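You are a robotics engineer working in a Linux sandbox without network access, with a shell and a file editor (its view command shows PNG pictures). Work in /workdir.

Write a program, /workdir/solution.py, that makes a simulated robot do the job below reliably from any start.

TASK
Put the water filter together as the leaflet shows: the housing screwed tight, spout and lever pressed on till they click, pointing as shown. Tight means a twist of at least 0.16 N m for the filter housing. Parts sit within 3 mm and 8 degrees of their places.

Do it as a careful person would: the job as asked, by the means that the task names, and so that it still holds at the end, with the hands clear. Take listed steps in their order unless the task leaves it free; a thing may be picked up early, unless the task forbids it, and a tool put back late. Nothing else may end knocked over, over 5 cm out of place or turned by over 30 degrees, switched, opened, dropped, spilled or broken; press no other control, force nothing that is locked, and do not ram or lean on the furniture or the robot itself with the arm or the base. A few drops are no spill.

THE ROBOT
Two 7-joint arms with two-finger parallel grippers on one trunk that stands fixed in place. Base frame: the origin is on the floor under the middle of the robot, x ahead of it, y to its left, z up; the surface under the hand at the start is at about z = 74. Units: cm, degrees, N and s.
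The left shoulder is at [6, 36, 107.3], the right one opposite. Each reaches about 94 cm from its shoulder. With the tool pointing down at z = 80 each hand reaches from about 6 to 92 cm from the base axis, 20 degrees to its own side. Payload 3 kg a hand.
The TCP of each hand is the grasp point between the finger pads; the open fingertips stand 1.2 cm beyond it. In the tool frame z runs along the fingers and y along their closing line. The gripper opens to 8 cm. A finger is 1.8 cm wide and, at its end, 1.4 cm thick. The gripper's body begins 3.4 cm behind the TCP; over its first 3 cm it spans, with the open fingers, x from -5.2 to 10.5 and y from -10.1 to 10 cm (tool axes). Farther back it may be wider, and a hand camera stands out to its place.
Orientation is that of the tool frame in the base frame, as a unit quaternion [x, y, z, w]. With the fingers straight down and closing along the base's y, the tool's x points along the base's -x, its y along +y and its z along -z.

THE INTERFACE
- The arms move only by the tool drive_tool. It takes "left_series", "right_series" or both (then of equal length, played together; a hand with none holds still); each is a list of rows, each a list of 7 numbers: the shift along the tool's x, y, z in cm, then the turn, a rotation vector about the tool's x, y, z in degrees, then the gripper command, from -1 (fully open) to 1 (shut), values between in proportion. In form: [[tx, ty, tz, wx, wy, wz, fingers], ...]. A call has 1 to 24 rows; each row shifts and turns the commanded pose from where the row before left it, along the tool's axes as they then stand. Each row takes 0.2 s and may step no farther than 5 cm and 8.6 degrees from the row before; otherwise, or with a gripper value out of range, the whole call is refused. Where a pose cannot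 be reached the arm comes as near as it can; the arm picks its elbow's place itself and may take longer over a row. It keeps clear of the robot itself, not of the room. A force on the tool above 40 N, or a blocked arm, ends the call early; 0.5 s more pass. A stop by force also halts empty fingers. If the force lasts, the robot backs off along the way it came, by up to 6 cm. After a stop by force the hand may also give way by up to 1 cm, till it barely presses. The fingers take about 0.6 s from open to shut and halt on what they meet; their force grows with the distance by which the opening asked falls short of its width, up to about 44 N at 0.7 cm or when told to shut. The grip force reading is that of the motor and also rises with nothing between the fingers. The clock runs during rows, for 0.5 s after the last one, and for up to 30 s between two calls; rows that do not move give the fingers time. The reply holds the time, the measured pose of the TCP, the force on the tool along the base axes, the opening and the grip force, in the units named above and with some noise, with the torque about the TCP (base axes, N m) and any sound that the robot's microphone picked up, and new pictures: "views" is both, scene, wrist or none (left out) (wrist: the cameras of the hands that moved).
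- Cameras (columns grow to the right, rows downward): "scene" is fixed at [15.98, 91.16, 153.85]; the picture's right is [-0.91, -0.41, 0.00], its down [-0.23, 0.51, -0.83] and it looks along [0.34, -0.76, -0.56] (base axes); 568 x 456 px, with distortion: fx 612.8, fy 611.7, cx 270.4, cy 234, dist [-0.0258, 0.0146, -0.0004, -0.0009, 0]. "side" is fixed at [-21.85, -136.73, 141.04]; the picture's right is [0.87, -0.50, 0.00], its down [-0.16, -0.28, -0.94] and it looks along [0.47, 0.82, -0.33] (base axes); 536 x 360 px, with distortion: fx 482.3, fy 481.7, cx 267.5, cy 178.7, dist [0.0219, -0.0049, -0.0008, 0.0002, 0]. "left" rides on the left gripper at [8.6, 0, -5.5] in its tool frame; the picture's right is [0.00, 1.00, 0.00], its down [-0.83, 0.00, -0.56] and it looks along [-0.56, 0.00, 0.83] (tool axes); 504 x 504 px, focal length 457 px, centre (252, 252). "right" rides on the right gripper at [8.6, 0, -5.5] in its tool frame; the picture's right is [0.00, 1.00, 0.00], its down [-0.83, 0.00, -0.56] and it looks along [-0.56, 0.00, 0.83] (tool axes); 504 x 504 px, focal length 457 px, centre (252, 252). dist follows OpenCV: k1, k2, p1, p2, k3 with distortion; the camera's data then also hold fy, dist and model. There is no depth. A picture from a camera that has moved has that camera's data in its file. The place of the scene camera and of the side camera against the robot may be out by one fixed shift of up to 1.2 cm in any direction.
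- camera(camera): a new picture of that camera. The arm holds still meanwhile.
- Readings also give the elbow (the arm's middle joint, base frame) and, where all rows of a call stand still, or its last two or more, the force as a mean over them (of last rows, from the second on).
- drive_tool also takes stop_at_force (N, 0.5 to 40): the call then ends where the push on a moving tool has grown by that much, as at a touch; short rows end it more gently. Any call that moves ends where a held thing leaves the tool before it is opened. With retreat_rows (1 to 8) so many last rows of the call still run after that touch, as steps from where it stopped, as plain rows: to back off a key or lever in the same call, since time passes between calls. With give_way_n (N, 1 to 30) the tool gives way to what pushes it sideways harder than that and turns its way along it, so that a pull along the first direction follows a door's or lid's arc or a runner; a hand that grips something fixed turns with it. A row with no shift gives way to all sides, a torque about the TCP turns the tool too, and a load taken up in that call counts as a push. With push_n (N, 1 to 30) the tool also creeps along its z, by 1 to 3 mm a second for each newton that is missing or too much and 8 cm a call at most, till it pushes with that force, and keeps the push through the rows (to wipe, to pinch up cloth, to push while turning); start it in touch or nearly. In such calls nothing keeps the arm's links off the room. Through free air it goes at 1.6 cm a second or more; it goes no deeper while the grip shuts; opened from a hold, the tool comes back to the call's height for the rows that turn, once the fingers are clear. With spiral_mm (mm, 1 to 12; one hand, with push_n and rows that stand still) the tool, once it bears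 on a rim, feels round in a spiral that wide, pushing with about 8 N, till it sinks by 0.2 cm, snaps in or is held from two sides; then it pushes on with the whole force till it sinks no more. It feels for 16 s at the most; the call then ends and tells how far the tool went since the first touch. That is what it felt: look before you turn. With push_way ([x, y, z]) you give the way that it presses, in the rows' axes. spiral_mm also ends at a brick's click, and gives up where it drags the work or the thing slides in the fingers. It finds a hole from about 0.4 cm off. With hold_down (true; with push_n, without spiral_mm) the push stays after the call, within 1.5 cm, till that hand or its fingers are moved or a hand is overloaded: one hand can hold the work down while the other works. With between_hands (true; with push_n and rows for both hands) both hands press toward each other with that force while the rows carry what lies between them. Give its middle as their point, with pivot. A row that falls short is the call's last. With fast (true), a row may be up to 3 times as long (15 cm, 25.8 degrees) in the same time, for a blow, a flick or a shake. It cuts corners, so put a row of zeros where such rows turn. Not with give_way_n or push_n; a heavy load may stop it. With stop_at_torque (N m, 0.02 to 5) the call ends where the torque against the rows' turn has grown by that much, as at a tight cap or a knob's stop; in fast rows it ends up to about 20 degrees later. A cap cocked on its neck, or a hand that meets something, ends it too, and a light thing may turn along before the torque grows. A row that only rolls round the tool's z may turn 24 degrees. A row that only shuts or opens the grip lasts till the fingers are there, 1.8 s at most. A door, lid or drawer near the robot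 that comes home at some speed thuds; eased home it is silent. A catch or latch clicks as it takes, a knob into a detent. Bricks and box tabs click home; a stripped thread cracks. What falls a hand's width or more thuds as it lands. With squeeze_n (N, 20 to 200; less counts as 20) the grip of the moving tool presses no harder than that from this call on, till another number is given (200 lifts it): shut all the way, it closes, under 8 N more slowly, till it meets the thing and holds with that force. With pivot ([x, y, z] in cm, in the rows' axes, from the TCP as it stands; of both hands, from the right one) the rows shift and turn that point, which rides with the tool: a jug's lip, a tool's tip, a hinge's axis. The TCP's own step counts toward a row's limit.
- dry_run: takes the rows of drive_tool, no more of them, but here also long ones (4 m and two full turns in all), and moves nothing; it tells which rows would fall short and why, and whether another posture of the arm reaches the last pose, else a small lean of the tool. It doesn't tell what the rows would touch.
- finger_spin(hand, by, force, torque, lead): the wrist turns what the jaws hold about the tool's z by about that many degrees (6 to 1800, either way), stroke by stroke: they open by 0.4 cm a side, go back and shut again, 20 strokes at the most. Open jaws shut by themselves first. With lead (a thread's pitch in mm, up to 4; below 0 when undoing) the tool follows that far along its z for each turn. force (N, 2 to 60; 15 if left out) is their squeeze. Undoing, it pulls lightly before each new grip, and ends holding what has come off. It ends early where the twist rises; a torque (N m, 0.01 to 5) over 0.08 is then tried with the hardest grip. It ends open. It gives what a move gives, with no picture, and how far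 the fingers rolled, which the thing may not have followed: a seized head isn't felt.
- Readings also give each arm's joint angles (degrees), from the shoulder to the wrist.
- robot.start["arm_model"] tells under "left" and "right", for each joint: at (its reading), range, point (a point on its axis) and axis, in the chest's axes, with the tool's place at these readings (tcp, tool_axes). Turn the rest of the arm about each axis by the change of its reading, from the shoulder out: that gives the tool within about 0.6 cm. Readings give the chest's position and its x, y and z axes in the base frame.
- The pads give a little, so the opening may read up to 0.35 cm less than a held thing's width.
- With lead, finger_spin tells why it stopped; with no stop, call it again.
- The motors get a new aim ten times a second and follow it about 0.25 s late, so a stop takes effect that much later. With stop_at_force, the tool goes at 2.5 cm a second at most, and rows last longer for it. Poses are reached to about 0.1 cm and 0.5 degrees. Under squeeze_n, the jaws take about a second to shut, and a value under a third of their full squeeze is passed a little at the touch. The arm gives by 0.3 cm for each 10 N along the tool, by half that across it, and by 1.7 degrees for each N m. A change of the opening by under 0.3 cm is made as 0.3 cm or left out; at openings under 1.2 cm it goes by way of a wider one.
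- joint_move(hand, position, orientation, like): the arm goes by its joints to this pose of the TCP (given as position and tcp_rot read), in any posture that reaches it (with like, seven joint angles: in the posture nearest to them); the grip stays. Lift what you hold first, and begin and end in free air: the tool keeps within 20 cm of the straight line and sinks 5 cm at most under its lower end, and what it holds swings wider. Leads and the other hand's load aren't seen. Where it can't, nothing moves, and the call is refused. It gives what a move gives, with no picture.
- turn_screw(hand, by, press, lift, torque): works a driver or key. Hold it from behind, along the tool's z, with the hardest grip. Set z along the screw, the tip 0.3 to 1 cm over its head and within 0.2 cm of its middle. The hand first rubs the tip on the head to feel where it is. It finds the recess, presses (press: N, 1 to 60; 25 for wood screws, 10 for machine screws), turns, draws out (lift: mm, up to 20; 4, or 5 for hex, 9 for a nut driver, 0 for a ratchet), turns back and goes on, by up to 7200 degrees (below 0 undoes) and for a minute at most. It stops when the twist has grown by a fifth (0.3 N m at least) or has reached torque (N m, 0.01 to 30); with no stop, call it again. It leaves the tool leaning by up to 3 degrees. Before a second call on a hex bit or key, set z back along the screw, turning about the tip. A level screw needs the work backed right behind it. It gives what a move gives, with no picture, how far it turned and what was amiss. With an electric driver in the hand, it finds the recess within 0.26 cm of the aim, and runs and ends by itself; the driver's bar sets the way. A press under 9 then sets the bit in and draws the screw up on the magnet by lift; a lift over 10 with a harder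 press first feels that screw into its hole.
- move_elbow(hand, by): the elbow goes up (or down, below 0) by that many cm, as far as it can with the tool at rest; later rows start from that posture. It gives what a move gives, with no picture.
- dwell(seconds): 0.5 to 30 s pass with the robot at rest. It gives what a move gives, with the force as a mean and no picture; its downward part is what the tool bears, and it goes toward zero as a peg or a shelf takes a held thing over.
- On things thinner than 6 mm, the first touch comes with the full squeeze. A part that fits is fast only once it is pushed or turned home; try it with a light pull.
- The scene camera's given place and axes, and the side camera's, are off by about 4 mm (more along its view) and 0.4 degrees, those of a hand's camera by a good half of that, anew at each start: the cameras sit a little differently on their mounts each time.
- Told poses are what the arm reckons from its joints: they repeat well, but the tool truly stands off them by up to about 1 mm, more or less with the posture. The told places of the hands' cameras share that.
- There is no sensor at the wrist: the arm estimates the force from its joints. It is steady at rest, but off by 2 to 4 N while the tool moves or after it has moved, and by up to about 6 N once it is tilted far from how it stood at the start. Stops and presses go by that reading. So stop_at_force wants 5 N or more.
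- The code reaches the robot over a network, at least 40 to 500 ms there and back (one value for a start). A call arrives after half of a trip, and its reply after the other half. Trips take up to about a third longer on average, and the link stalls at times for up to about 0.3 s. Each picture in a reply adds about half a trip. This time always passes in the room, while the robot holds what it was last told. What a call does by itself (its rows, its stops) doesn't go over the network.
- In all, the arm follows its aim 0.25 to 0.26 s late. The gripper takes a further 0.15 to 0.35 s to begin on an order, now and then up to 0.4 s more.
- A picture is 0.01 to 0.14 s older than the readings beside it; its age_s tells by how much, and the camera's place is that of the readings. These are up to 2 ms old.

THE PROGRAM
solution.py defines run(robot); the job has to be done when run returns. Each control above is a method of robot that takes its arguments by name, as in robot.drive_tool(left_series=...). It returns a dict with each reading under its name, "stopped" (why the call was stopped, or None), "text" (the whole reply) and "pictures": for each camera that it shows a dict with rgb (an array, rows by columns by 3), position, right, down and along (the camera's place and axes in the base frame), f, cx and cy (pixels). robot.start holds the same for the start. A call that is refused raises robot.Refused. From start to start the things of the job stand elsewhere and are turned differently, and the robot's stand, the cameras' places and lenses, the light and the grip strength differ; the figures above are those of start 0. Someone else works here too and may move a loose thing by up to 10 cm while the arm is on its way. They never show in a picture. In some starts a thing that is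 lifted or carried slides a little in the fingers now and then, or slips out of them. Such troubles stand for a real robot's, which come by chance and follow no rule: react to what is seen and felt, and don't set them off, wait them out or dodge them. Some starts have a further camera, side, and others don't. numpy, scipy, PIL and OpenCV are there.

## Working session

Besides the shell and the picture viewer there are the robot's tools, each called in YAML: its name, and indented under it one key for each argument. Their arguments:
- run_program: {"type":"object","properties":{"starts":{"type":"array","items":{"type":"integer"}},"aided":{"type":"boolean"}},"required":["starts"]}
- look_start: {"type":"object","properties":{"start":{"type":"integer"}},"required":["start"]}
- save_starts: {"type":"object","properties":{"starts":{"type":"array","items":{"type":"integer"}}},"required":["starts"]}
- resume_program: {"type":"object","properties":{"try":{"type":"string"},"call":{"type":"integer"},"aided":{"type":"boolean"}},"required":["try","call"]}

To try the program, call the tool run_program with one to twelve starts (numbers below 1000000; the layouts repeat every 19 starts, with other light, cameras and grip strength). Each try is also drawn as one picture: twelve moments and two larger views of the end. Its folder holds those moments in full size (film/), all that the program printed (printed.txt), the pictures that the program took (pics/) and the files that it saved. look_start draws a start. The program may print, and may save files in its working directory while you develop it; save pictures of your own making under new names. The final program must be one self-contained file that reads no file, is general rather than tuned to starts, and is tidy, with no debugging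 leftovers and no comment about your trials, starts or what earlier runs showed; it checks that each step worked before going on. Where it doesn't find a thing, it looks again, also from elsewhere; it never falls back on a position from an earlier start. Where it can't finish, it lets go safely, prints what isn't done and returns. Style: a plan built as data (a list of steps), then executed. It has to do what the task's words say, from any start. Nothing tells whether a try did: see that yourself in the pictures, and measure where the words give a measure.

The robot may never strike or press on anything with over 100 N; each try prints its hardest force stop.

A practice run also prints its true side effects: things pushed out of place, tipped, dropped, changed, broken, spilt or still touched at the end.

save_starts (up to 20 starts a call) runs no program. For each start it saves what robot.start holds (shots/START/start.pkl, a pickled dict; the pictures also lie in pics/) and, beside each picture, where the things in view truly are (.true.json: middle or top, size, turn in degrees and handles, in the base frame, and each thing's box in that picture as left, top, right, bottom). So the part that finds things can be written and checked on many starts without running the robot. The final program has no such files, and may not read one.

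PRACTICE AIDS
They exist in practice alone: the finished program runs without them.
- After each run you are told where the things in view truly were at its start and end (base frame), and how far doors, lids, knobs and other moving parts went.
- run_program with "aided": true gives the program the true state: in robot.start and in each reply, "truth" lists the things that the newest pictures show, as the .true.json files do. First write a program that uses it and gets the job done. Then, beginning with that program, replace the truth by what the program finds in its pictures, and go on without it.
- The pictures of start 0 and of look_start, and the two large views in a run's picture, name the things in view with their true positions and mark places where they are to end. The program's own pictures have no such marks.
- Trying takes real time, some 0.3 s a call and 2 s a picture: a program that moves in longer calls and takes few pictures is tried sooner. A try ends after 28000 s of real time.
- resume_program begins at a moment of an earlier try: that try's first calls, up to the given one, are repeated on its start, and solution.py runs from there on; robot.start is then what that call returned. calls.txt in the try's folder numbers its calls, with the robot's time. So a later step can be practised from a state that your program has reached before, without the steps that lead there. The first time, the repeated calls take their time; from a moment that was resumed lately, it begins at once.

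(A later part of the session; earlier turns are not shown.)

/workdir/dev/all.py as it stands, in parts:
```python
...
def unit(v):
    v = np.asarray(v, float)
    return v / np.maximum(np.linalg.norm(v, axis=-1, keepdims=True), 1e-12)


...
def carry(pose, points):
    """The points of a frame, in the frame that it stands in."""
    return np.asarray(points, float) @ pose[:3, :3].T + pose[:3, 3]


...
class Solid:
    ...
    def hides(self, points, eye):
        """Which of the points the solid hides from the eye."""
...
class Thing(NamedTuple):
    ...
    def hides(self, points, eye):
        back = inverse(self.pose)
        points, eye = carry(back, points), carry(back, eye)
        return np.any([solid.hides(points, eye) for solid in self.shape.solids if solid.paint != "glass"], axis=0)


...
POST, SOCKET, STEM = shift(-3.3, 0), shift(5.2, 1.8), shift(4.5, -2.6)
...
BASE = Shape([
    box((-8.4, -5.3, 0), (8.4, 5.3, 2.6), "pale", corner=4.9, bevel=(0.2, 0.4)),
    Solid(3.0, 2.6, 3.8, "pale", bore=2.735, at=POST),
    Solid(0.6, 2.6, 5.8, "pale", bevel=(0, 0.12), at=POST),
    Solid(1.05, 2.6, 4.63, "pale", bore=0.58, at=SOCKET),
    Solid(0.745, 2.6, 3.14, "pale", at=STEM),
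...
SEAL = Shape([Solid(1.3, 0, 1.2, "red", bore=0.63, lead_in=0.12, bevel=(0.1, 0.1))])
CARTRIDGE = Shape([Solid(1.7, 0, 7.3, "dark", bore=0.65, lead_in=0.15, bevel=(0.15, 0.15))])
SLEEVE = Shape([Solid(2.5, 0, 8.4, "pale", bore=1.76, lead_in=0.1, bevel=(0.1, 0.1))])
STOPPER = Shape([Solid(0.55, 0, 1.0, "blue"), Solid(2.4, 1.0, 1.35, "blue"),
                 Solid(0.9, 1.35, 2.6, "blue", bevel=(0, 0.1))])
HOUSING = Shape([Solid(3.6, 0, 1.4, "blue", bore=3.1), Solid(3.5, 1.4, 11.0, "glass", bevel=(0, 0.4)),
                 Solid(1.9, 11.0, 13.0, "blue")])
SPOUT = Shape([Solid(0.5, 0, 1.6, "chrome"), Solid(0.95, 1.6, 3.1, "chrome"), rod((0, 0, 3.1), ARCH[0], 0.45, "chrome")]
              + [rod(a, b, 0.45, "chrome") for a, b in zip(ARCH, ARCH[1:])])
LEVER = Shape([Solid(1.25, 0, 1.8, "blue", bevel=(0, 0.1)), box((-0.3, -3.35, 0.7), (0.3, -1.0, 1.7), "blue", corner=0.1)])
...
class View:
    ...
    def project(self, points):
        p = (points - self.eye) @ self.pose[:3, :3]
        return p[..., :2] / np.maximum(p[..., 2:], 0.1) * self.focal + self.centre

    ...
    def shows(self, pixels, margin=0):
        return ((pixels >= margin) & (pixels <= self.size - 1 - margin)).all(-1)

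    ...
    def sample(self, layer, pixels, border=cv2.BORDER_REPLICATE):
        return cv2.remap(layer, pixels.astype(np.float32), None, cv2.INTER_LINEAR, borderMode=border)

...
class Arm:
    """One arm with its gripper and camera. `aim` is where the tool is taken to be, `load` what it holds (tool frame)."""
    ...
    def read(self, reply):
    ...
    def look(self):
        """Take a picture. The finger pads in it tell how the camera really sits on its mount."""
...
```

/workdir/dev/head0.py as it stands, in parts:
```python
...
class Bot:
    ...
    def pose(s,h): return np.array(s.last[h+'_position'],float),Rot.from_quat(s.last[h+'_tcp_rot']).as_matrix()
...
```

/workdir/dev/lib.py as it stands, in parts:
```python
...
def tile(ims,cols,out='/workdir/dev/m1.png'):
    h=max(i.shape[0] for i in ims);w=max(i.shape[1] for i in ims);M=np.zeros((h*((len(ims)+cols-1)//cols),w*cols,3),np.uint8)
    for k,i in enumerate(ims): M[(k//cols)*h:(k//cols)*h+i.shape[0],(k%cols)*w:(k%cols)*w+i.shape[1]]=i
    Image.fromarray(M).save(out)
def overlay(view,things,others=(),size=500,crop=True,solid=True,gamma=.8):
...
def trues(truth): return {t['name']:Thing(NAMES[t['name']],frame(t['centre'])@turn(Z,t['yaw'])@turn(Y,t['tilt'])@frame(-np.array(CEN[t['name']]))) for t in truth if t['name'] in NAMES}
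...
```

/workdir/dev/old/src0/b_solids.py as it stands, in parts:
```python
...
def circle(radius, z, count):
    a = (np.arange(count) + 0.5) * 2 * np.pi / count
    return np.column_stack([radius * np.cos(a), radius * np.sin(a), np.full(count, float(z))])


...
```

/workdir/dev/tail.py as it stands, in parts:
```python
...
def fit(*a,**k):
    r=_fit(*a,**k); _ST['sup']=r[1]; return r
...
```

```bash
cd /workdir/runs && cat 018_start57/notes.txt | cut -c1-220 | grep -v '^ *File\|^    '
```

```text
  0    0.0 SURVEY
 15   18.7   note base [65.11 -2.89 76.91] h-177.1 l0.1 ERR [0.11 0.21 0.01] true yaw -177.0 tilt 0 sup 0.61 score 1.53
 15   18.7   note housing [ 69.   -21.74  77.7 ] h37.3 l90.0 ERR [ 0.   -0.14  0.1 ] true yaw 28.0 tilt 90 sup 0.31 score 0.88
 15   18.7   note stand [ 48.56 -21.08  75.37] h-60.4 l0.1 sup 0.51 score 1.29
 15   18.7   note sleeve [53.68 22.01 78.24] h0.1 l0.1 ERR [0.08 0.11 0.04] true yaw 71.0 tilt 0 sup 0.00 score 0.73
 15   18.7   note cartridge [52.97 12.62 77.64] h-0.0 l0.0 ERR [0.07 0.12 0.04] true yaw 59.0 tilt 0 sup 0.46 score 1.07
 15   18.7   note stopper [ 39.93 -17.15  75.38] h-0.1 l0.0 ERR [-0.07  0.15  0.08] true yaw -10.0 tilt 0 sup 0.46 score 1.20
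 15   18.7   note lever [48.47 -2.31 74.87] h-172.1 l0.0 ERR [ 0.07  0.19 -0.03] true yaw -171.0 tilt 0 sup 0.51 score 1.07
 15   18.7   note seal [ 57.9  -19.24  74.68] h-0.0 l0.0 ERR [0.   0.06 0.08] true yaw 9.0 tilt 0 sup 0.59 score 1.24
 15   18.7   note spout [ 50.81 -24.99  81.18] h-60.6 l3.1 ERR [-0.09  0.11  0.08] true yaw -60.0 tilt 3 sup 0.67 score 1.30
 15   18.7 TAKE seal left tilt 0 worth 3.8
 20   40.3   note seal [ 57.87 -19.33  74.62] h-0.1 l0.0 ERR [-0.03 -0.03  0.02] true yaw 9.0 tilt 0 sup 0.57 score 1.39
 24   46.5 took True w 2.39
 24   46.5 SEAT
 26   49.0   note base [64.99 -3.08 76.84] h-177.2 l0.1 ERR [-0.01  0.02 -0.06] true yaw -177.0 tilt 0 sup 0.52 score 1.39
 26   49.0   load seal [68.8  -1.74 83.52] h17.6 l0.9 ERR [ 0.4   0.06 -0.38] true yaw 28.0 tilt 0 sup 0.55 w 2.39 inhand [-0.46 -0.    1.73]
 29   52.1   note base [65.03 -3.07 76.81] h-177.1 l0.0 ERR [ 0.03  0.03 -0.09] true yaw -177.0 tilt 0 sup 0.50 score 1.39
 29   52.1   load seal [68.27 -2.01 80.84] h17.6 l0.3 ERR [ 0.37  0.09 -0.36] true yaw 28.0 tilt 1 sup 0.55 w 2.39 inhand [-0.47 -0.    1.73]
 31   54.9    * drive_tool {'stop_at_force': 6} | stopped in row 6 (left hand): the force on the tool changed by as much as was asked; the commanded pose now li | heard None z 81.0 F [-0.1, 0.8, 1.3] T [-0.05, -0.03, 0.0
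 33   55.7   note base [65.03 -3.07 76.82] h-177.0 l0.1 ERR [ 0.03  0.03 -0.08] true yaw -177.0 tilt 0 sup 0.52 score 1.39
 33   55.7   load seal [68.12 -2.07 81.03] h17.8 l9.3 ERR [ 0.32  0.03 -0.27] true yaw 33.0 tilt 9 sup 0.60 w 2.39 inhand [-0.44 -0.    1.57]
 35   57.0   note base [65.04 -3.06 76.83] h-177.0 l0.1 ERR [ 0.04  0.04 -0.07] true yaw -177.0 tilt 0 sup 0.49 score 1.39
 35   57.0   load seal [68.24 -2.02 80.84] h17.8 l0.2 ERR [ 0.24  0.08 -0.26] true yaw 33.0 tilt 1 sup 0.61 w 2.39 inhand [-0.44 -0.01  1.57]
 37   61.0   note seal [68.29 -1.99 78.58] h17.8 l0.1 ERR [ 0.29  0.11 -2.52] true yaw 33.0 tilt 1 sup 0.61 score 1.39
 40   63.6 CHECK_SEAT
 40   63.6   note base [65.05 -3.06 76.83] h-177.2 l0.1 ERR [ 0.05  0.04 -0.07] true yaw -177.0 tilt 0 sup 0.51 score 1.39
 40   63.6   note seal [68.32 -2.01 77.11] h-177.1 l0.1 ERR [ 0.02 -0.01 -0.09] true yaw 33.0 tilt 0 sup 0.48 score 0.96
 40   63.6 TAKE cartridge right tilt 0 worth 6.2
 46   75.8   note cartridge [52.75 12.38 77.52] h-135.1 l0.2 ERR [-0.15 -0.12 -0.08] true yaw 59.0 tilt 0 sup 0.64 score 1.55
 50   82.7 took True w 3.25
 50   82.7 SEAT
 52   85.3   note base [64.87 -3.13 76.81] h-177.5 l0.1 ERR [-0.13 -0.03 -0.09] true yaw -177.0 tilt 0 sup 0.56 score 1.55
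 52   85.3   load cartridge [68.35 -1.97 85.51] h-161.9 l0.2 ERR [-0.15 -0.07 -0.19] true yaw 33.0 tilt 0 sup 0.66 w 3.25 inhand [-0.07  0.01  6.24]
 55   88.0   note base [64.83 -3.13 76.77] h-177.6 l0.0 ERR [-0.17 -0.03 -0.13] true yaw -177.0 tilt 0 sup 0.55 score 1.55
 55   88.0   load cartridge [68.05 -2.08 83.77] h-161.9 l0.4 ERR [-0.15 -0.08 -0.23] true yaw 33.0 tilt 1 sup 0.68 w 3.25 inhand [-0.08  0.01  6.26]
 57   92.3   note cartridge [68.09 -2.09 81.32] h-161.9 l0.0 ERR [-0.11 -0.09 -2.68] true yaw 33.0 tilt 1 sup 0.73 score 1.55
 60   95.2 CHECK_SEAT
 60   95.2   note base [64.81 -3.11 76.77] h-177.7 l0.0 ERR [-0.19 -0.01 -0.13] true yaw -177.0 tilt 0 sup 0.59 score 1.55
 60   95.2   note cartridge [68.06 -2.1  81.16] h-177.8 l0.2 ERR [-0.24 -0.1  -0.24] true yaw 33.0 tilt 0 sup 0.62 score 1.38
 60   95.2 TAKE sleeve right tilt 0 worth 6.0
 65  104.2   note sleeve [53.59 21.81 78.19] h44.6 l0.2 ERR [-0.01 -0.09 -0.01] true yaw 71.0 tilt 0 sup 0.58 score 1.31
 69  110.8 took True w 4.99
 69  110.8 SEAT
 71  113.8   note base [64.99 -3.03 76.77] h-177.6 l0.0 ERR [-0.01  0.07 -0.13] true yaw -177.0 tilt 0 sup 0.60 score 1.31
 71  113.8   load sleeve [68.07 -2.09 91.47] h32.1 l0.8 ERR [-0.03  0.01 -0.03] true yaw 58.0 tilt 0 sup 0.59 w 4.99 inhand [-0.05 -0.    7.34]
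 74  116.6   note base [64.98 -3.04 76.76] h-177.5 l0.0 ERR [-0.02  0.06 -0.14] true yaw -177.0 tilt 0 sup 0.59 score 1.31
 74  116.6   load sleeve [68.16 -1.99 89.6 ] h32.1 l0.1 ERR [-0.04  0.01 -0.1 ] true yaw 58.0 tilt 1 sup 0.60 w 4.99 inhand [ 0.01 -0.01  7.35]
 77  125.8    * drive_tool {'stop_at_force': 6} | stopped in row 10 (right hand): the force on the tool changed by as much as was asked; the commanded pose now  | heard None z 83.97 F [0.6, -0.1, 1.6] T [-0.01, -0.03, 0.
 77  125.8   note sleeve [68.13 -2.1  80.82] h32.1 l0.4 ERR [-0.07 -0.1  -8.88] true yaw 58.0 tilt 1 sup 0.63 score 1.31
 80  128.5 CHECK_SEAT
 80  128.5   note base [64.98 -3.06 76.75] h-177.4 l0.1 ERR [-0.02  0.04 -0.15] true yaw -177.0 tilt 0 sup 0.63 score 1.31
 80  128.5   note sleeve [68.11 -2.05 80.72] h-177.2 l0.2 ERR [ 0.01  0.05 -0.08] true yaw 58.0 tilt 0 sup 0.54 score 1.08
 80  128.5 TAKE stopper left tilt 0 worth 5.1
 86  138.7 took False w 3.6
 86  138.7 LOOK_FOR
 92  147.2   note base [65.1  -3.16 76.8 ] h-177.2 l0.1 ERR [ 0.1  -0.06 -0.1 ] true yaw -177.0 tilt 0 sup 0.66 score 1.55
 92  147.2   note stand [ 48.62 -21.22  75.35] h-59.9 l0.1 ERR [ 0.02 -0.22  0.05] true yaw -60.0 tilt 0 sup 0.63 score 1.51
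 92  147.2   note lever [48.45 -2.52 74.84] h-171.8 l0.1 ERR [ 0.05 -0.02 -0.06] true yaw -171.0 tilt 0 sup 0.77 score 1.52
 92  147.2   note spout [ 50.77 -25.08  81.07] h-60.1 l3.0 ERR [-0.13  0.02 -0.03] true yaw -60.0 tilt 3 sup 0.67 score 1.25
 92  147.2   note stopper [ 38.09 -24.05  75.25] h0.1 l0.0 ERR [-0.01  0.05 -0.05] true yaw -10.0 tilt 0 sup 0.53 score 1.41
 92  147.2 TAKE stopper left tilt 0 worth 5.1
 97  156.9   note stopper [ 38.14 -24.11  75.22] h-30.0 l0.1 ERR [ 0.04 -0.01 -0.08] true yaw -10.0 tilt 0 sup 0.55 score 1.45
101  163.1 took True w 1.67
101  163.1 SEAT
103  166.6   note base [65.05 -3.06 76.84] h-177.2 l0.1 ERR [ 0.05  0.04 -0.06] true yaw -177.0 tilt 0 sup 0.59 score 1.45
103  166.6   load stopper [68.35 -2.12 88.87] h17.6 l0.3 ERR [ 0.05 -0.02 -0.13] true yaw 38.0 tilt 0 sup 0.53 w 1.67 inhand [-0.01 -0.01  2.64]
106  169.3   note base [65.04 -3.05 76.84] h-177.1 l0.1 ERR [ 0.04  0.05 -0.06] true yaw -177.0 tilt 0 sup 0.59 score 1.45
106  169.3   load stopper [68.21 -1.98 86.94] h17.5 l0.3 ERR [ 0.01  0.02 -0.06] true yaw 38.0 tilt 0 sup 0.54 w 1.67 inhand [ 0.01 -0.    2.63]
108  172.9   note stopper [68.25 -2.   85.34] h17.5 l0.1 ERR [ 0.05  0.   -1.66] true yaw 38.0 tilt 0 sup 0.54 score 1.45
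111  175.7 CHECK_SEAT
111  175.7   note base [65.05 -3.05 76.86] h-177.2 l0.1 ERR [ 0.05  0.05 -0.04] true yaw -177.0 tilt 0 sup 0.58 score 1.45
111  175.7   note stopper [68.29 -2.03 85.36] h-176.5 l0.0 ERR [ 0.09 -0.03 -0.14] true yaw 38.0 tilt 0 sup 0.55 score 1.48
111  175.7 TAKE housing right tilt 78 worth 4.3
117  186.9 took False w 5.58
117  186.9 LOOK_FOR
122  191.4   note base [65.02 -3.11 76.85] h-177.7 l0.1 ERR [ 0.02 -0.01 -0.05] true yaw -177.0 tilt 0 sup 0.65 score 1.55
122  191.4   note housing [ 68.93 -21.63  77.65] h30.1 l90.0 ERR [-0.07 -0.03  0.05] true yaw 28.0 tilt 90 sup 0.57 score 1.39
122  191.4   note lever [48.49 -2.46 74.84] h-171.4 l0.0 ERR [ 0.09  0.04 -0.06] true yaw -171.0 tilt 0 sup 0.74 score 1.48
122  191.4   note spout [ 50.96 -24.97  80.97] h-59.2 l3.0 ERR [ 0.06  0.13 -0.13] true yaw -60.0 tilt 3 sup 0.63 score 1.26
122  191.4 TAKE housing right tilt 78 worth 4.3
126  196.7 took False w 5.58
126  196.7 LOOK_FOR
131  201.3   note base [65.04 -3.06 76.87] h-177.4 l0.2 ERR [ 0.04  0.04 -0.03] true yaw -177.0 tilt 0 sup 0.65 score 1.56
131  201.3   note housing [ 68.88 -21.58  77.64] h28.3 l89.9 ERR [-0.12  0.02  0.04] true yaw 28.0 tilt 90 sup 0.58 score 1.40
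131  201.3   note stand [ 48.67 -21.18  75.31] h-60.1 l0.2 ERR [ 0.07 -0.18  0.01] true yaw -60.0 tilt 0 sup 0.64 score 1.55
131  201.3   note lever [48.5  -2.44 74.84] h-171.1 l0.0 ERR [ 0.1   0.06 -0.06] true yaw -171.0 tilt 0 sup 0.73 score 1.45
131  201.3   note spout [ 50.92 -24.98  80.85] h-59.8 l2.9 ERR [ 0.02  0.12 -0.25] true yaw -60.0 tilt 3 sup 0.66 score 1.28
131  201.3 TAKE housing right tilt 78 worth 4.3
135  206.9 took False w 5.58
135  206.9 LOOK_FOR
140  212.3   note base [65.07 -3.1  76.87] h-177.6 l0.2 ERR [ 0.07  0.   -0.03] true yaw -177.0 tilt 0 sup 0.65 score 1.56
140  212.3   note housing [ 68.95 -21.63  77.6 ] h28.5 l89.9 ERR [-0.05 -0.03 -0.  ] true yaw 28.0 tilt 90 sup 0.58 score 1.40
140  212.3   note stand [ 48.71 -21.22  75.23] h-60.1 l0.2 ERR [ 0.11 -0.22 -0.07] true yaw -60.0 tilt 0 sup 0.64 score 1.55
140  212.3   note lever [48.51 -2.46 74.83] h-171.5 l0.1 ERR [ 0.11  0.04 -0.07] true yaw -171.0 tilt 0 sup 0.73 score 1.46
140  212.3   note spout [ 50.94 -25.01  80.76] h-59.7 l3.0 ERR [ 0.04  0.09 -0.34] true yaw -60.0 tilt 3 sup 0.66 score 1.30
140  212.3 TAKE housing right tilt 78 worth 4.3
144  219.2   note housing [ 68.72 -21.73  77.54] h-61.5 l89.8 ERR [-0.28 -0.13 -0.06] true yaw 28.0 tilt 90 sup 0.28 score 1.10
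148  226.1 took True w 3.84
148  226.1 SET_DOWN
151  234.4   load housing [ 66.84 -22.99  82.36] h119.9 l0.5 ERR [-0.16 -0.29 -0.14] true yaw -34.0 tilt 2 sup 0.18 w 3.84 inhand [12.03  0.04  3.09]
153  238.7    * drive_tool {'stop_at_force': 5} | stopped in row 12 (right hand): the force on the tool changed by as much as was asked; the commanded pose now  | heard None z 86.45 F [-0.6, -1.3, 3.1] T [-0.03, -0.1, 0.
153  238.7   note housing [ 66.93 -22.97  80.54] h119.9 l0.1 ERR [-0.07 -0.27 -1.96] true yaw -34.0 tilt 2 sup 0.21 score 1.10
155  241.4 TAKE housing right tilt 0 worth 6.2
155  241.4 TROUBLE in take there is no free way for the right arm
155  241.4 Traceback (most recent call last):
<run_path>.Trouble: there is no free way for the right arm
```

```bash
cd /workdir/runs && sed -n '/TAKE housing/,$p' 018_start58/notes.txt | cut -c1-200 | grep -v '^ *File\|^    ' | head -40;  sed -n '/TAKE housing/,$p' 018_start59/notes.txt | cut -c1-200 | grep -v '^ *File\|^    ' | head
```

```text
 94  168.6 TAKE housing left tilt 45 worth 5.0
100  181.5   note housing [33.01 -0.02 77.56] h-48.6 l90.1 ERR [ 0.21 -0.02 -0.04] true yaw 42.0 tilt 90 sup 0.40 score 1.13
104  189.4 took True w 3.81
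104  189.4 SET_DOWN
107  198.4   load housing [34.8  -3.08 82.55] h-120.6 l1.1 ERR [ 0.1   0.02 -0.05] true yaw 75.0 tilt 1 sup 0.37 w 3.81 inhand [8.63 0.11 9.31]
109  203.3    * drive_tool {'stop_at_force': 5} | stopped in row 12 (left hand): the force on the tool changed by as much as was asked; the commanded pose now l | heard None z 86.74 F [0.2, 2.1, 0.4] 
109  203.3   note housing [34.85 -3.   80.55] h-120.6 l0.2 ERR [ 0.15  0.1  -2.05] true yaw 75.0 tilt 1 sup 0.37 score 1.13
111  206.5 TAKE housing left tilt 0 worth 6.2
116  212.7 took False w 5.61
116  212.7 LOOK_FOR
122  222.6   note base [53.79  4.97 76.85] h-115.4 l0.1 ERR [ 0.19 -0.13 -0.05] true yaw -115.0 tilt 0 sup 0.72 score 1.65
122  222.6   note housing [34.9  -2.99 80.52] h-120.5 l0.1 ERR [ 0.2  -0.09  0.02] true yaw 75.0 tilt 0 sup 0.64 score 1.35
122  222.6   note stand [ 37.26 -21.7   75.32] h-89.2 l0.1 sup 0.66 score 1.57
122  222.6   note lever [38.27 18.97 74.88] h123.6 l0.1 ERR [ 0.17 -0.13 -0.02] true yaw 124.0 tilt 0 sup 0.77 score 1.48
122  222.6 TAKE housing left tilt 0 worth 6.2
127  232.2 took False w 5.61
127  232.2 LOOK_FOR
133  242.1   note base [53.76  4.97 76.86] h-115.4 l0.2 ERR [ 0.16 -0.13 -0.04] true yaw -115.0 tilt 0 sup 0.73 score 1.66
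133  242.1   note housing [34.87 -2.99 80.5 ] h-120.4 l0.1 ERR [ 0.17 -0.09 -0.  ] true yaw 75.0 tilt 0 sup 0.65 score 1.36
133  242.1   note stand [ 37.24 -21.71  75.32] h-88.9 l0.1 sup 0.66 score 1.57
133  242.1   note lever [38.23 18.99 74.86] h123.3 l0.2 ERR [ 0.13 -0.11 -0.04] true yaw 124.0 tilt 0 sup 0.77 score 1.52
133  242.1 TAKE housing left tilt 0 worth 6.2
138  252.0 took False w 5.61
138  252.0 LOOK_FOR
144  262.0   note base [53.76  4.96 76.86] h-115.4 l0.3 ERR [ 0.16 -0.14 -0.04] true yaw -115.0 tilt 0 sup 0.73 score 1.66
144  262.0   note housing [34.88 -3.   80.47] h-120.4 l0.1 ERR [ 0.18 -0.1  -0.03] true yaw 75.0 tilt 0 sup 0.65 score 1.35
144  262.0   note stand [ 37.24 -21.73  75.31] h-89.0 l0.2 sup 0.67 score 1.56
144  262.0   note lever [38.23 18.96 74.86] h123.6 l0.2 ERR [ 0.13 -0.14 -0.04] true yaw 124.0 tilt 0 sup 0.77 score 1.51
144  262.0 TAKE housing left tilt 0 worth 6.2
149  271.6 took False w 5.61
149  271.6 LOOK_FOR
155  281.4   note base [53.77  4.97 76.86] h-115.4 l0.4 ERR [ 0.17 -0.13 -0.04] true yaw -115.0 tilt 0 sup 0.72 score 1.65
155  281.4   note housing [34.89 -2.98 80.45] h-120.4 l0.0 ERR [ 0.19 -0.08 -0.05] true yaw 75.0 tilt 0 sup 0.64 score 1.35
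155  281.4   note stand [ 37.22 -21.72  75.29] h-89.5 l0.2 sup 0.65 score 1.55
155  281.4   note lever [38.25 19.   74.85] h123.6 l0.3 ERR [ 0.15 -0.1  -0.05] true yaw 124.0 tilt 0 sup 0.77 score 1.50
155  281.4 TAKE housing left tilt 0 worth 6.2
160  291.6 took False w 5.61
160  291.6 LOOK_FOR
166  301.6   note base [53.77  4.96 76.86] h-115.3 l0.5 ERR [ 0.17 -0.14 -0.04] true yaw -115.0 tilt 0 sup 0.72 score 1.65
166  301.6   note housing [34.89 -3.   80.44] h-120.4 l0.0 ERR [ 0.19 -0.1  -0.06] true yaw 75.0 tilt 0 sup 0.65 score 1.35
102  163.8 TAKE housing right tilt 55 worth 4.8
107  172.8   note housing [50.91 -1.58 77.66] h-49.9 l90.0 ERR [0.11 0.12 0.06] true yaw 40.0 tilt 90 sup 0.34 score 1.10
111  179.7 took True w 3.81
111  179.7 SET_DOWN
114  186.9   load housing [46.78 -3.08 82.46] h119.7 l0.7 ERR [-0.02 -0.08  0.06] true yaw -45.0 tilt 0 sup 0.36 w 3.81 inhand [10.05  0.1   7.65]
116  191.3    * drive_tool {'stop_at_force': 5} | stopped in row 12 (right hand): the force on the tool changed by as much as was asked; the commanded pose now  | heard None z 86.75 F [-0.5, -0.4, 0.0
116  191.3   note housing [46.89 -2.9  80.63] h119.7 l0.3 ERR [ 0.09  0.1  -1.77] true yaw -45.0 tilt 0 sup 0.36 score 1.10
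118  194.3 TAKE housing left tilt 0 worth 6.1
118  194.3 TROUBLE in take there is no free way for the right arm
118  194.3 Traceback (most recent call last):
```

```bash
cd /workdir/dev && cat > rp.py <<'E'
# replay helpers: views(run) gives View objects for all camera calls
exec(open('/workdir/dev/lib.py').read())
def load(run): return pickle.load(open(f'/workdir/runs/{run}/log.pkl','rb'))
class Done(BaseException): pass
class Replay:
    class Refused(Exception): pass
    def __init__(s,L,upto=None): s.L=L;s.k=0;s.start=L[0][2];s.upto=upto or len(L)-1
    def __getattr__(s,name):
        def call(**kw):
            s.k+=1
            if s.k>s.upto or s.L[s.k][0]!=name: raise Done((s.k,name))
            if isinstance(s.L[s.k][2],str): raise s.Refused(s.L[s.k][2])
            return s.L[s.k][2]
        return call
def views(run):
    L=load(run);R=Replay(L);A={h:Arm(R,h) for h in('left','right')};out={}
    for k,(n,kw,o) in enumerate(L):
        if n=='camera':
            a=A[kw['camera']];a.read(o);a.load=None if float(o[a.side+'_gripper_force'])<3 else 1;R.k=k-1;v=a.look();v.T={t.shape:t for t in trues([t for t in o.get('truth') or [] if 'centre' in t]).values()};v.tool=a.aim;v.o=o;v.h=a.side;v.w=a.width;out[k]=v
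    return out
E
cat > q1.py <<'E'
exec(open('/workdir/dev/rp.py').read())
V=views('018_start57');W=views('018_start58');print(list(V),list(W))
ims=[]
for v,sh in((V[20],SEAL),(V[26],SEAL),(V[29],SEAL),(V[144],HOUSING),(V[151],HOUSING),(W[116],HOUSING)):
    t,s=fit(v.T[sh],[v],[],np.array([.06,.06,.06,.3,.3,.3]));print(s,t.middle-v.T[sh].middle)
    ims.append(overlay(v,[t],size=600))
tile(ims,3)
E
python q1.py
```

```text
Traceback (most recent call last):
  File "/workdir/dev/q1.py", line 2, in <module>
    V=views('018_start57');W=views('018_start58');print(list(V),list(W))
  File "<string>", line 19, in views
  File "/workdir/dev/all.py", line 729, in read
    self.pose = frame(reading("position"), Rotation.from_quat(reading("tcp_rot")).as_matrix())
                      ~~~~~~~^^^^^^^^^^^^
  File "/workdir/dev/all.py", line 727, in reading
    return np.array(reply[f"{self.side}_{name}"], float)
                    ~~~~~^^^^^^^^^^^^^^^^^^^^^^^
KeyError: 'left_position'
```

View /workdir/dev/m1.png

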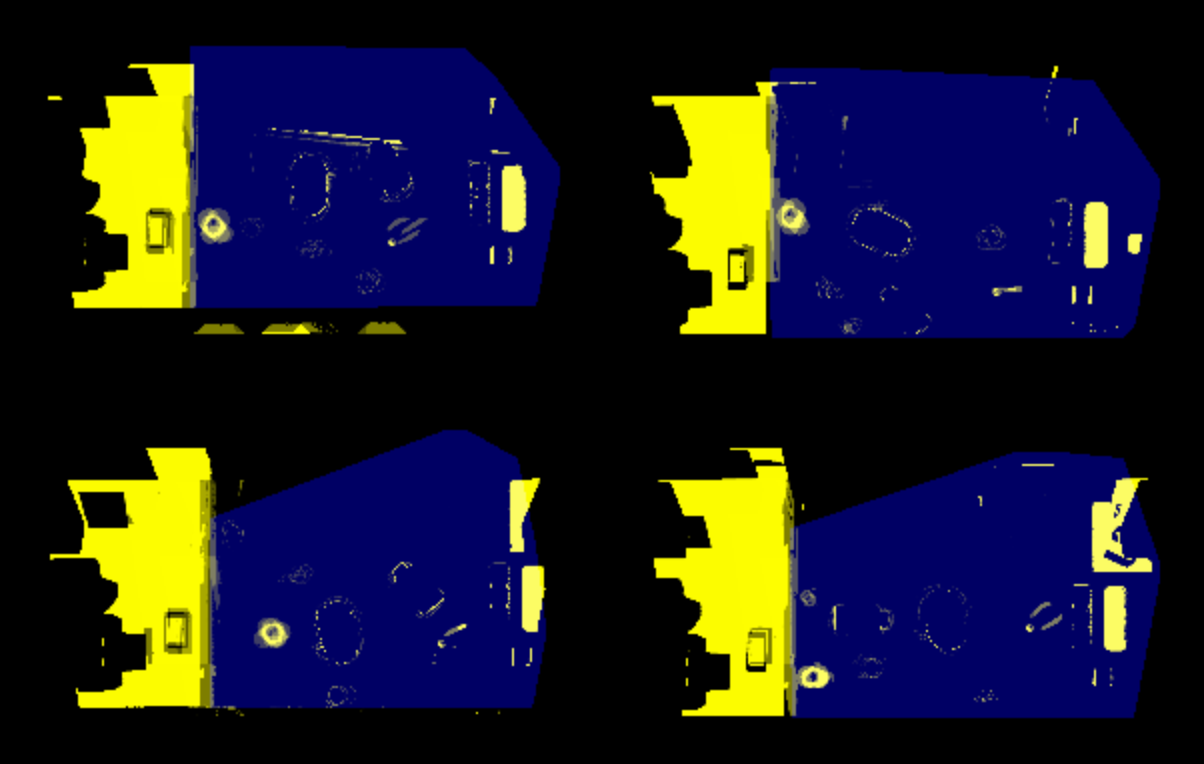

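```bash
cd /workdir/dev && python - <<'E'
s=open('rp.py').read()
s=s.replace("""        if n=='camera':
            a=A[kw['camera']];a.read(o);a.load=None if float(o[a.side+'_gripper_force'])<3 else 1;""","""        if isinstance(o,dict) and 'left_position' in o: last=o
        if n=='camera':
            a=A[kw['camera']];a.read(last);a.load=None if float(last[a.side+'_gripper_force'])<3 else 1;""").replace("v.o=o;","v.o=last;")
open('rp.py','w').write(s)
E
python q1.py
```

```text
[4, 6, 8, 11, 13, 15, 20, 26, 29, 33, 35, 40, 46, 52, 55, 60, 65, 71, 74, 80, 86, 90, 92, 97, 103, 106, 111, 117, 120, 122, 126, 129, 131, 135, 138, 140, 144, 151] [5, 7, 9, 12, 14, 16, 20, 26, 29, 34, 39, 45, 48, 53, 59, 65, 68, 74, 80, 86, 89, 94, 100, 107, 116, 120, 122, 127, 131, 133, 138, 142, 144, 149, 153, 155, 160, 164, 166, 171, 175, 177, 182]
0.5843215160853352 [ 0.004 -0.022 -0.037]
0.4919016819948126 [-0.013 -0.013 -0.089]
0.5052195562114061 [-0.02   0.009 -0.095]
0.2681955595410915 [ 0.021  0.025 -0.037]
0.18505938870468408 [ 0.039  0.073 -0.023]
0.3916504496149722 [ 0.115 -0.014 -0.   ]
```

View /workdir/dev/m1.png

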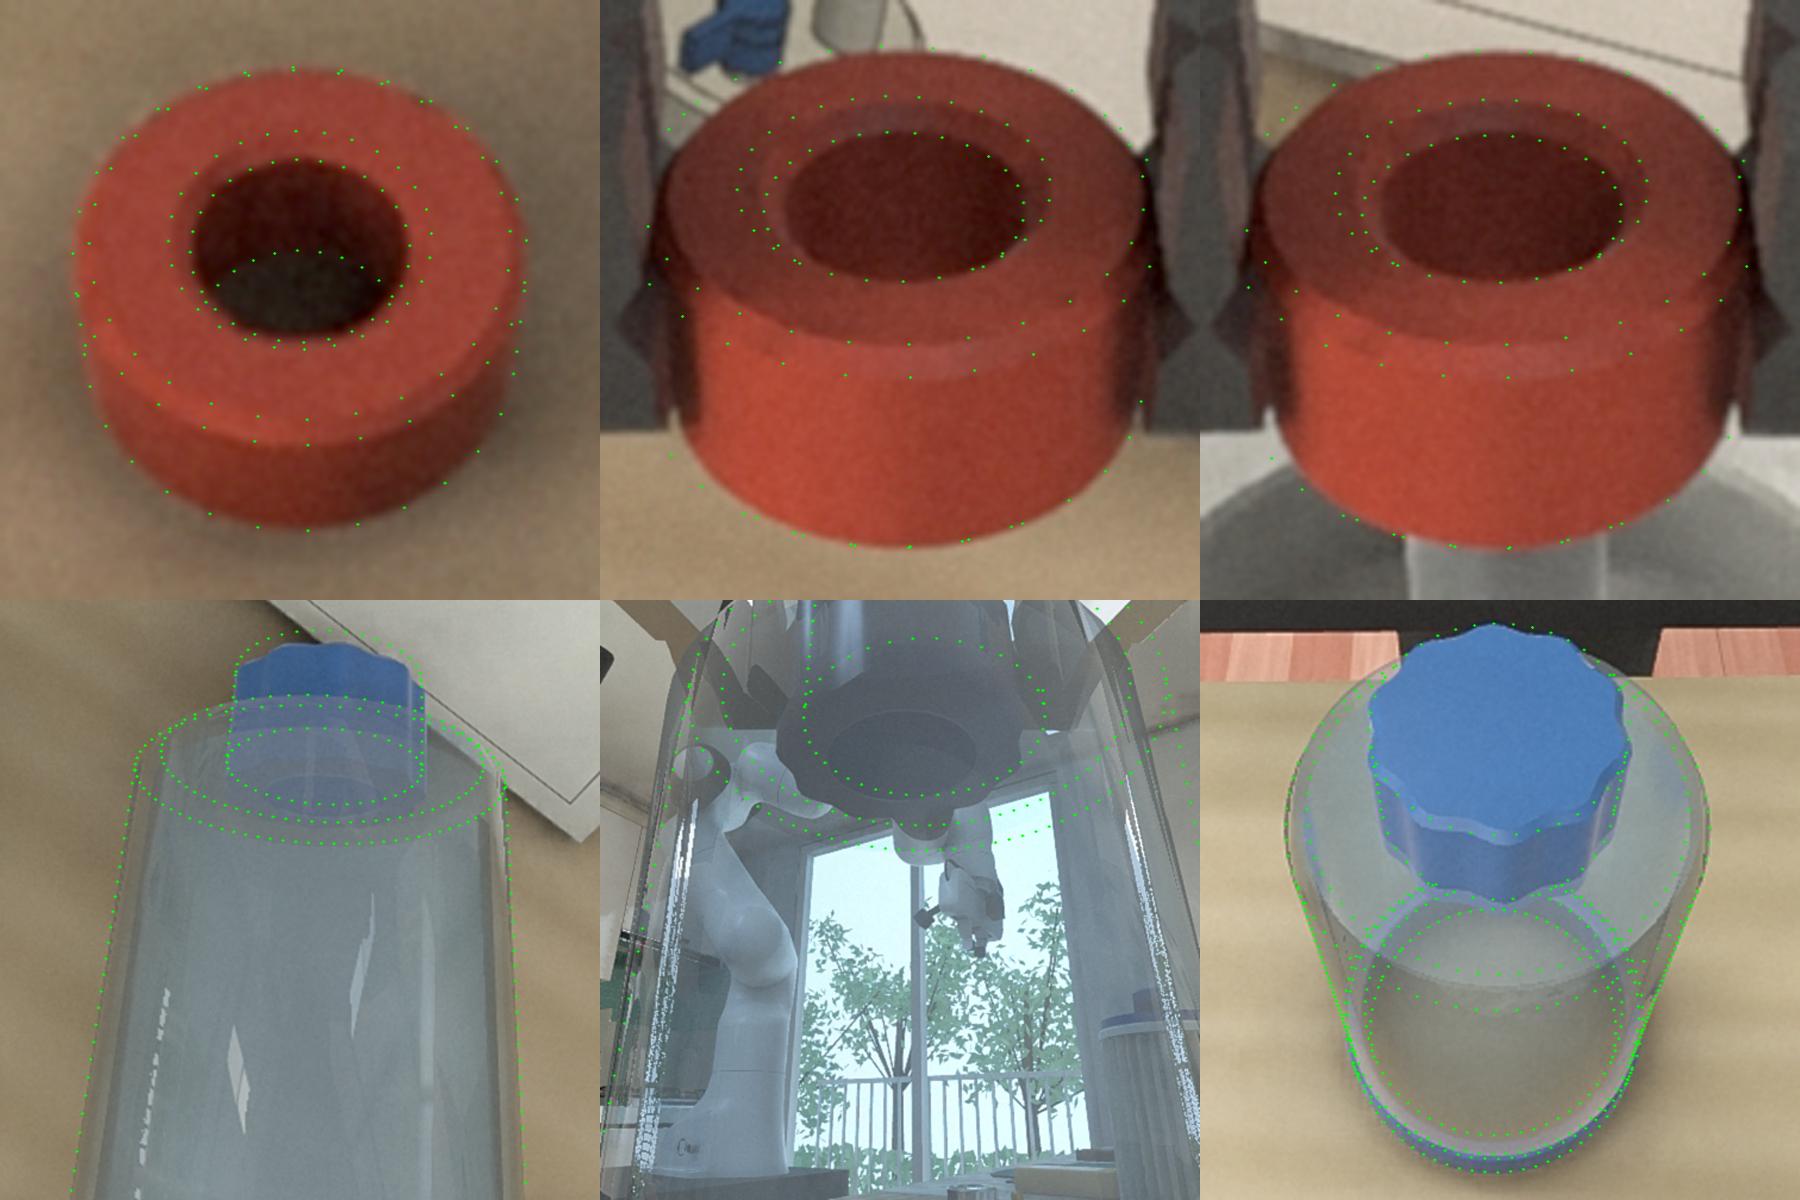

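```bash
cd /workdir/dev && cat > q2.py <<'E'
exec(open('/workdir/dev/rp.py').read())
runs=sys.argv[2:];VV=[v for r in runs for v in views(r).values()]
def profile(sh,at,R,Zs,st=0.025,maxd=34,near=False):
    rs=np.arange(R[0],R[1],st);zs=np.arange(Zs[0],Zs[1],st);acc=np.zeros((len(zs),len(rs)));cnt=acc+1e-6;nv=0
    a=np.radians(np.arange(0,360,10));C=np.c_[np.cos(a),np.sin(a),0*a];Tn=np.c_[-np.sin(a),np.cos(a),0*a]
    for v in VV:
        if sh not in v.T: continue
        t=v.T[sh]
        if np.linalg.norm(t.middle-v.eye)>maxd or v.shows(v.project(t.hull)).mean()<.6: continue
        if sh is SEAL and v.w<2.7: continue
        oth=[x for k,x in v.T.items() if k is not sh]
        t,s=fit(t,[v],oth,np.array([.07,.07,.07,.3,.3,.5]))
        if s<.3: continue
        nv+=1;P=t.pose@at
        g=np.stack([cv2.Sobel(v.smooth,cv2.CV_32F,1,0,ksize=1),cv2.Sobel(v.smooth,cv2.CV_32F,0,1,ksize=1)])/(v.smooth.mean(2,keepdims=True)+40)
        pts=carry(P,rs[None,:,None,None]*C+zs[:,None,None,None]*Z)
        px=v.project(pts);n=unit(v.project(pts+.01*Tn@P[:3,:3].T)-px)[...,::-1]*(1,-1)
        f=px.reshape(-1,len(a),2)
        G=np.concatenate([np.stack([v.sample(g[k],f[i:i+30000]) for k in(0,1)],-1) for i in range(0,len(f),30000)]).reshape(*px.shape[:3],3,2)
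        e=np.linalg.norm((G*n[...,None,:]).sum(-1),axis=-1);e=e/(e+.08)
        sub=pts[::4,::4];ok=v.shows(v.project(sub),2).ravel();q=sub.reshape(-1,3)
        for b in oth+v.in_front: ok[ok]=~b.hides(q[ok],v.eye)
        ok=ok.reshape(sub.shape[:3]).repeat(4,0).repeat(4,1)[:len(zs),:len(rs)]
        acc+=(e*ok).sum(-1);cnt+=ok.sum(-1)
    m=acc/cnt;m=(m-m.min())/(np.ptp(m));k=int(min(8,900/len(zs),600/len(rs))) or 1
    im=cv2.applyColorMap(cv2.resize((m*255).astype(np.uint8),None,fx=k,fy=k,interpolation=cv2.INTER_NEAREST),cv2.COLORMAP_INFERNO)[...,::-1].copy()
    for so in sh.solids:
        if np.allclose(so.at,at) and not any(so.core):
            mouths=[(so.bore+so.lead_in-d,z+w*d) for z,w in((so.low,1),(so.high,-1)) for d in(0,so.lead_in) if so.bore]
            for r,z in so.profile+mouths: cv2.circle(im,(int(((r-R[0])/st+.5)*k),int(((z-Zs[0])/st+.5)*k)),3,(0,255,0),-1)
    b=cv2.GaussianBlur(m,(0,0),.7);pk=np.argwhere((b==cv2.dilate(b,np.ones((5,5))))&(b>.4));pk=pk[np.argsort(-b[tuple(pk.T)])][:12]
    print(nv,[(round(rs[j],2),round(zs[i],2),round(b[i,j],2)) for i,j in pk].__repr__().replace('np.float64',''))
    return im[::-1]
I=np.eye(4)
S={'a':[(HOUSING,I,(1,4),(9.8,13.4)),(HOUSING,I,(2.4,4),(-.4,2.2)),(SEAL,I,(.3,1.6),(-.3,1.5)),(CARTRIDGE,I,(.3,2),(6.4,7.6)),(SLEEVE,I,(1.4,2.8),(7.4,8.7)),(SLEEVE,I,(1.4,2.8),(-.3,1)),(STOPPER,I,(.2,2.7),(-.2,2.9)),(LEVER,I,(.2,1.6),(-.2,2.1))],
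'b':[(BASE,POST,(.2,3.4),(2.2,6.1)),(BASE,SOCKET,(.2,1.5),(2.3,5)),(BASE,STEM,(.1,1.2),(2.3,4.3)),(SPOUT,I,(.2,1.3),(1.2,3.6))]}
tile([profile(*x) for x in S[sys.argv[1]]],4)
E
time python q2.py a 018_start57 018_start58 018_start59
```

```text
13 [((1.92), (12.9), (0.99)), ((3.3), (11.1), (0.89)), ((3.2), (10.6), (0.79)), ((3.52), (10.6), (0.79)), ((3.47), (10.8), (0.69)), ((1.92), (10.63), (0.63)), ((1.67), (10.63), (0.61)), ((1.97), (11.2), (0.58)), ((2.42), (12.33), (0.57)), ((2.57), (12.13), (0.52)), ((2.92), (11.68), (0.52)), ((2.72), (11.95), (0.5))]
13 [((3.55), (1.4), (0.98)), ((3.17), (1.35), (0.98)), ((3.62), (0.13), (0.93)), ((3.45), (0.63), (0.86)), ((3.57), (-0.15), (0.86)), ((3.35), (-0.12), (0.84)), ((3.62), (1.15), (0.81)), ((3.8), (-0.32), (0.73)), ((3.3), (1.85), (0.56)), ((3.97), (0.48), (0.53)), ((3.02), (0.38), (0.52)), ((3.95), (1.9), (0.45))]
12 [((0.63), (1.08), (0.99)), ((0.73), (1.2), (0.9)), ((1.3), (1.08), (0.89)), ((1.3), (0.13), (0.71)), ((0.38), (0.58), (0.69)), ((0.4), (1.48), (0.56)), ((1.03), (0.45), (0.48)), ((0.93), (0.25), (0.46)), ((0.73), (-0.05), (0.44)), ((1.43), (-0.15), (0.41))]
27 [((0.63), (7.18), (0.95)), ((1.7), (7.15), (0.79)), ((0.78), (7.3), (0.73)), ((1.58), (7.3), (0.59)), ((0.38), (7.55), (0.47)), ((0.48), (7.43), (0.47)), ((0.38), (6.7), (0.46))]
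22 [((1.75), (8.33), (0.95)), ((1.82), (8.4), (0.87)), ((2.52), (8.3), (0.69)), ((2.42), (8.43), (0.67)), ((1.57), (8.53), (0.46))]
22 [((2.52), (0.2), (0.98)), ((2.52), (0.83), (0.94)), ((2.35), (0.23), (0.7)), ((2.17), (-0.07), (0.68)), ((2.25), (0.0), (0.66))]
14 [((2.4), (1.35), (0.96)), ((0.9), (2.52), (0.9)), ((2.47), (1.12), (0.8)), ((0.8), (2.6), (0.79)), ((2.4), (0.95), (0.77)), ((2.3), (0.75), (0.7)), ((0.87), (1.3), (0.55)), ((0.92), (1.4), (0.54)), ((1.12), (2.87), (0.48)), ((1.27), (2.8), (0.43)), ((2.5), (0.45), (0.42)), ((2.1), (1.8), (0.42))]
6 [((1.25), (1.7), (0.99)), ((1.22), (0.05), (0.79)), ((0.2), (0.77), (0.56)), ((0.85), (0.37), (0.51)), ((0.77), (0.25), (0.5)), ((0.77), (0.55), (0.49)), ((1.3), (1.05), (0.48)), ((0.87), (0.1), (0.48)), ((0.87), (1.35), (0.45)), ((0.87), (2.07), (0.43)), ((0.4), (-0.2), (0.41)), ((0.2), (0.02), (0.4))]
real	0m24.343s
user	0m26.107s
sys	0m0.876s
```

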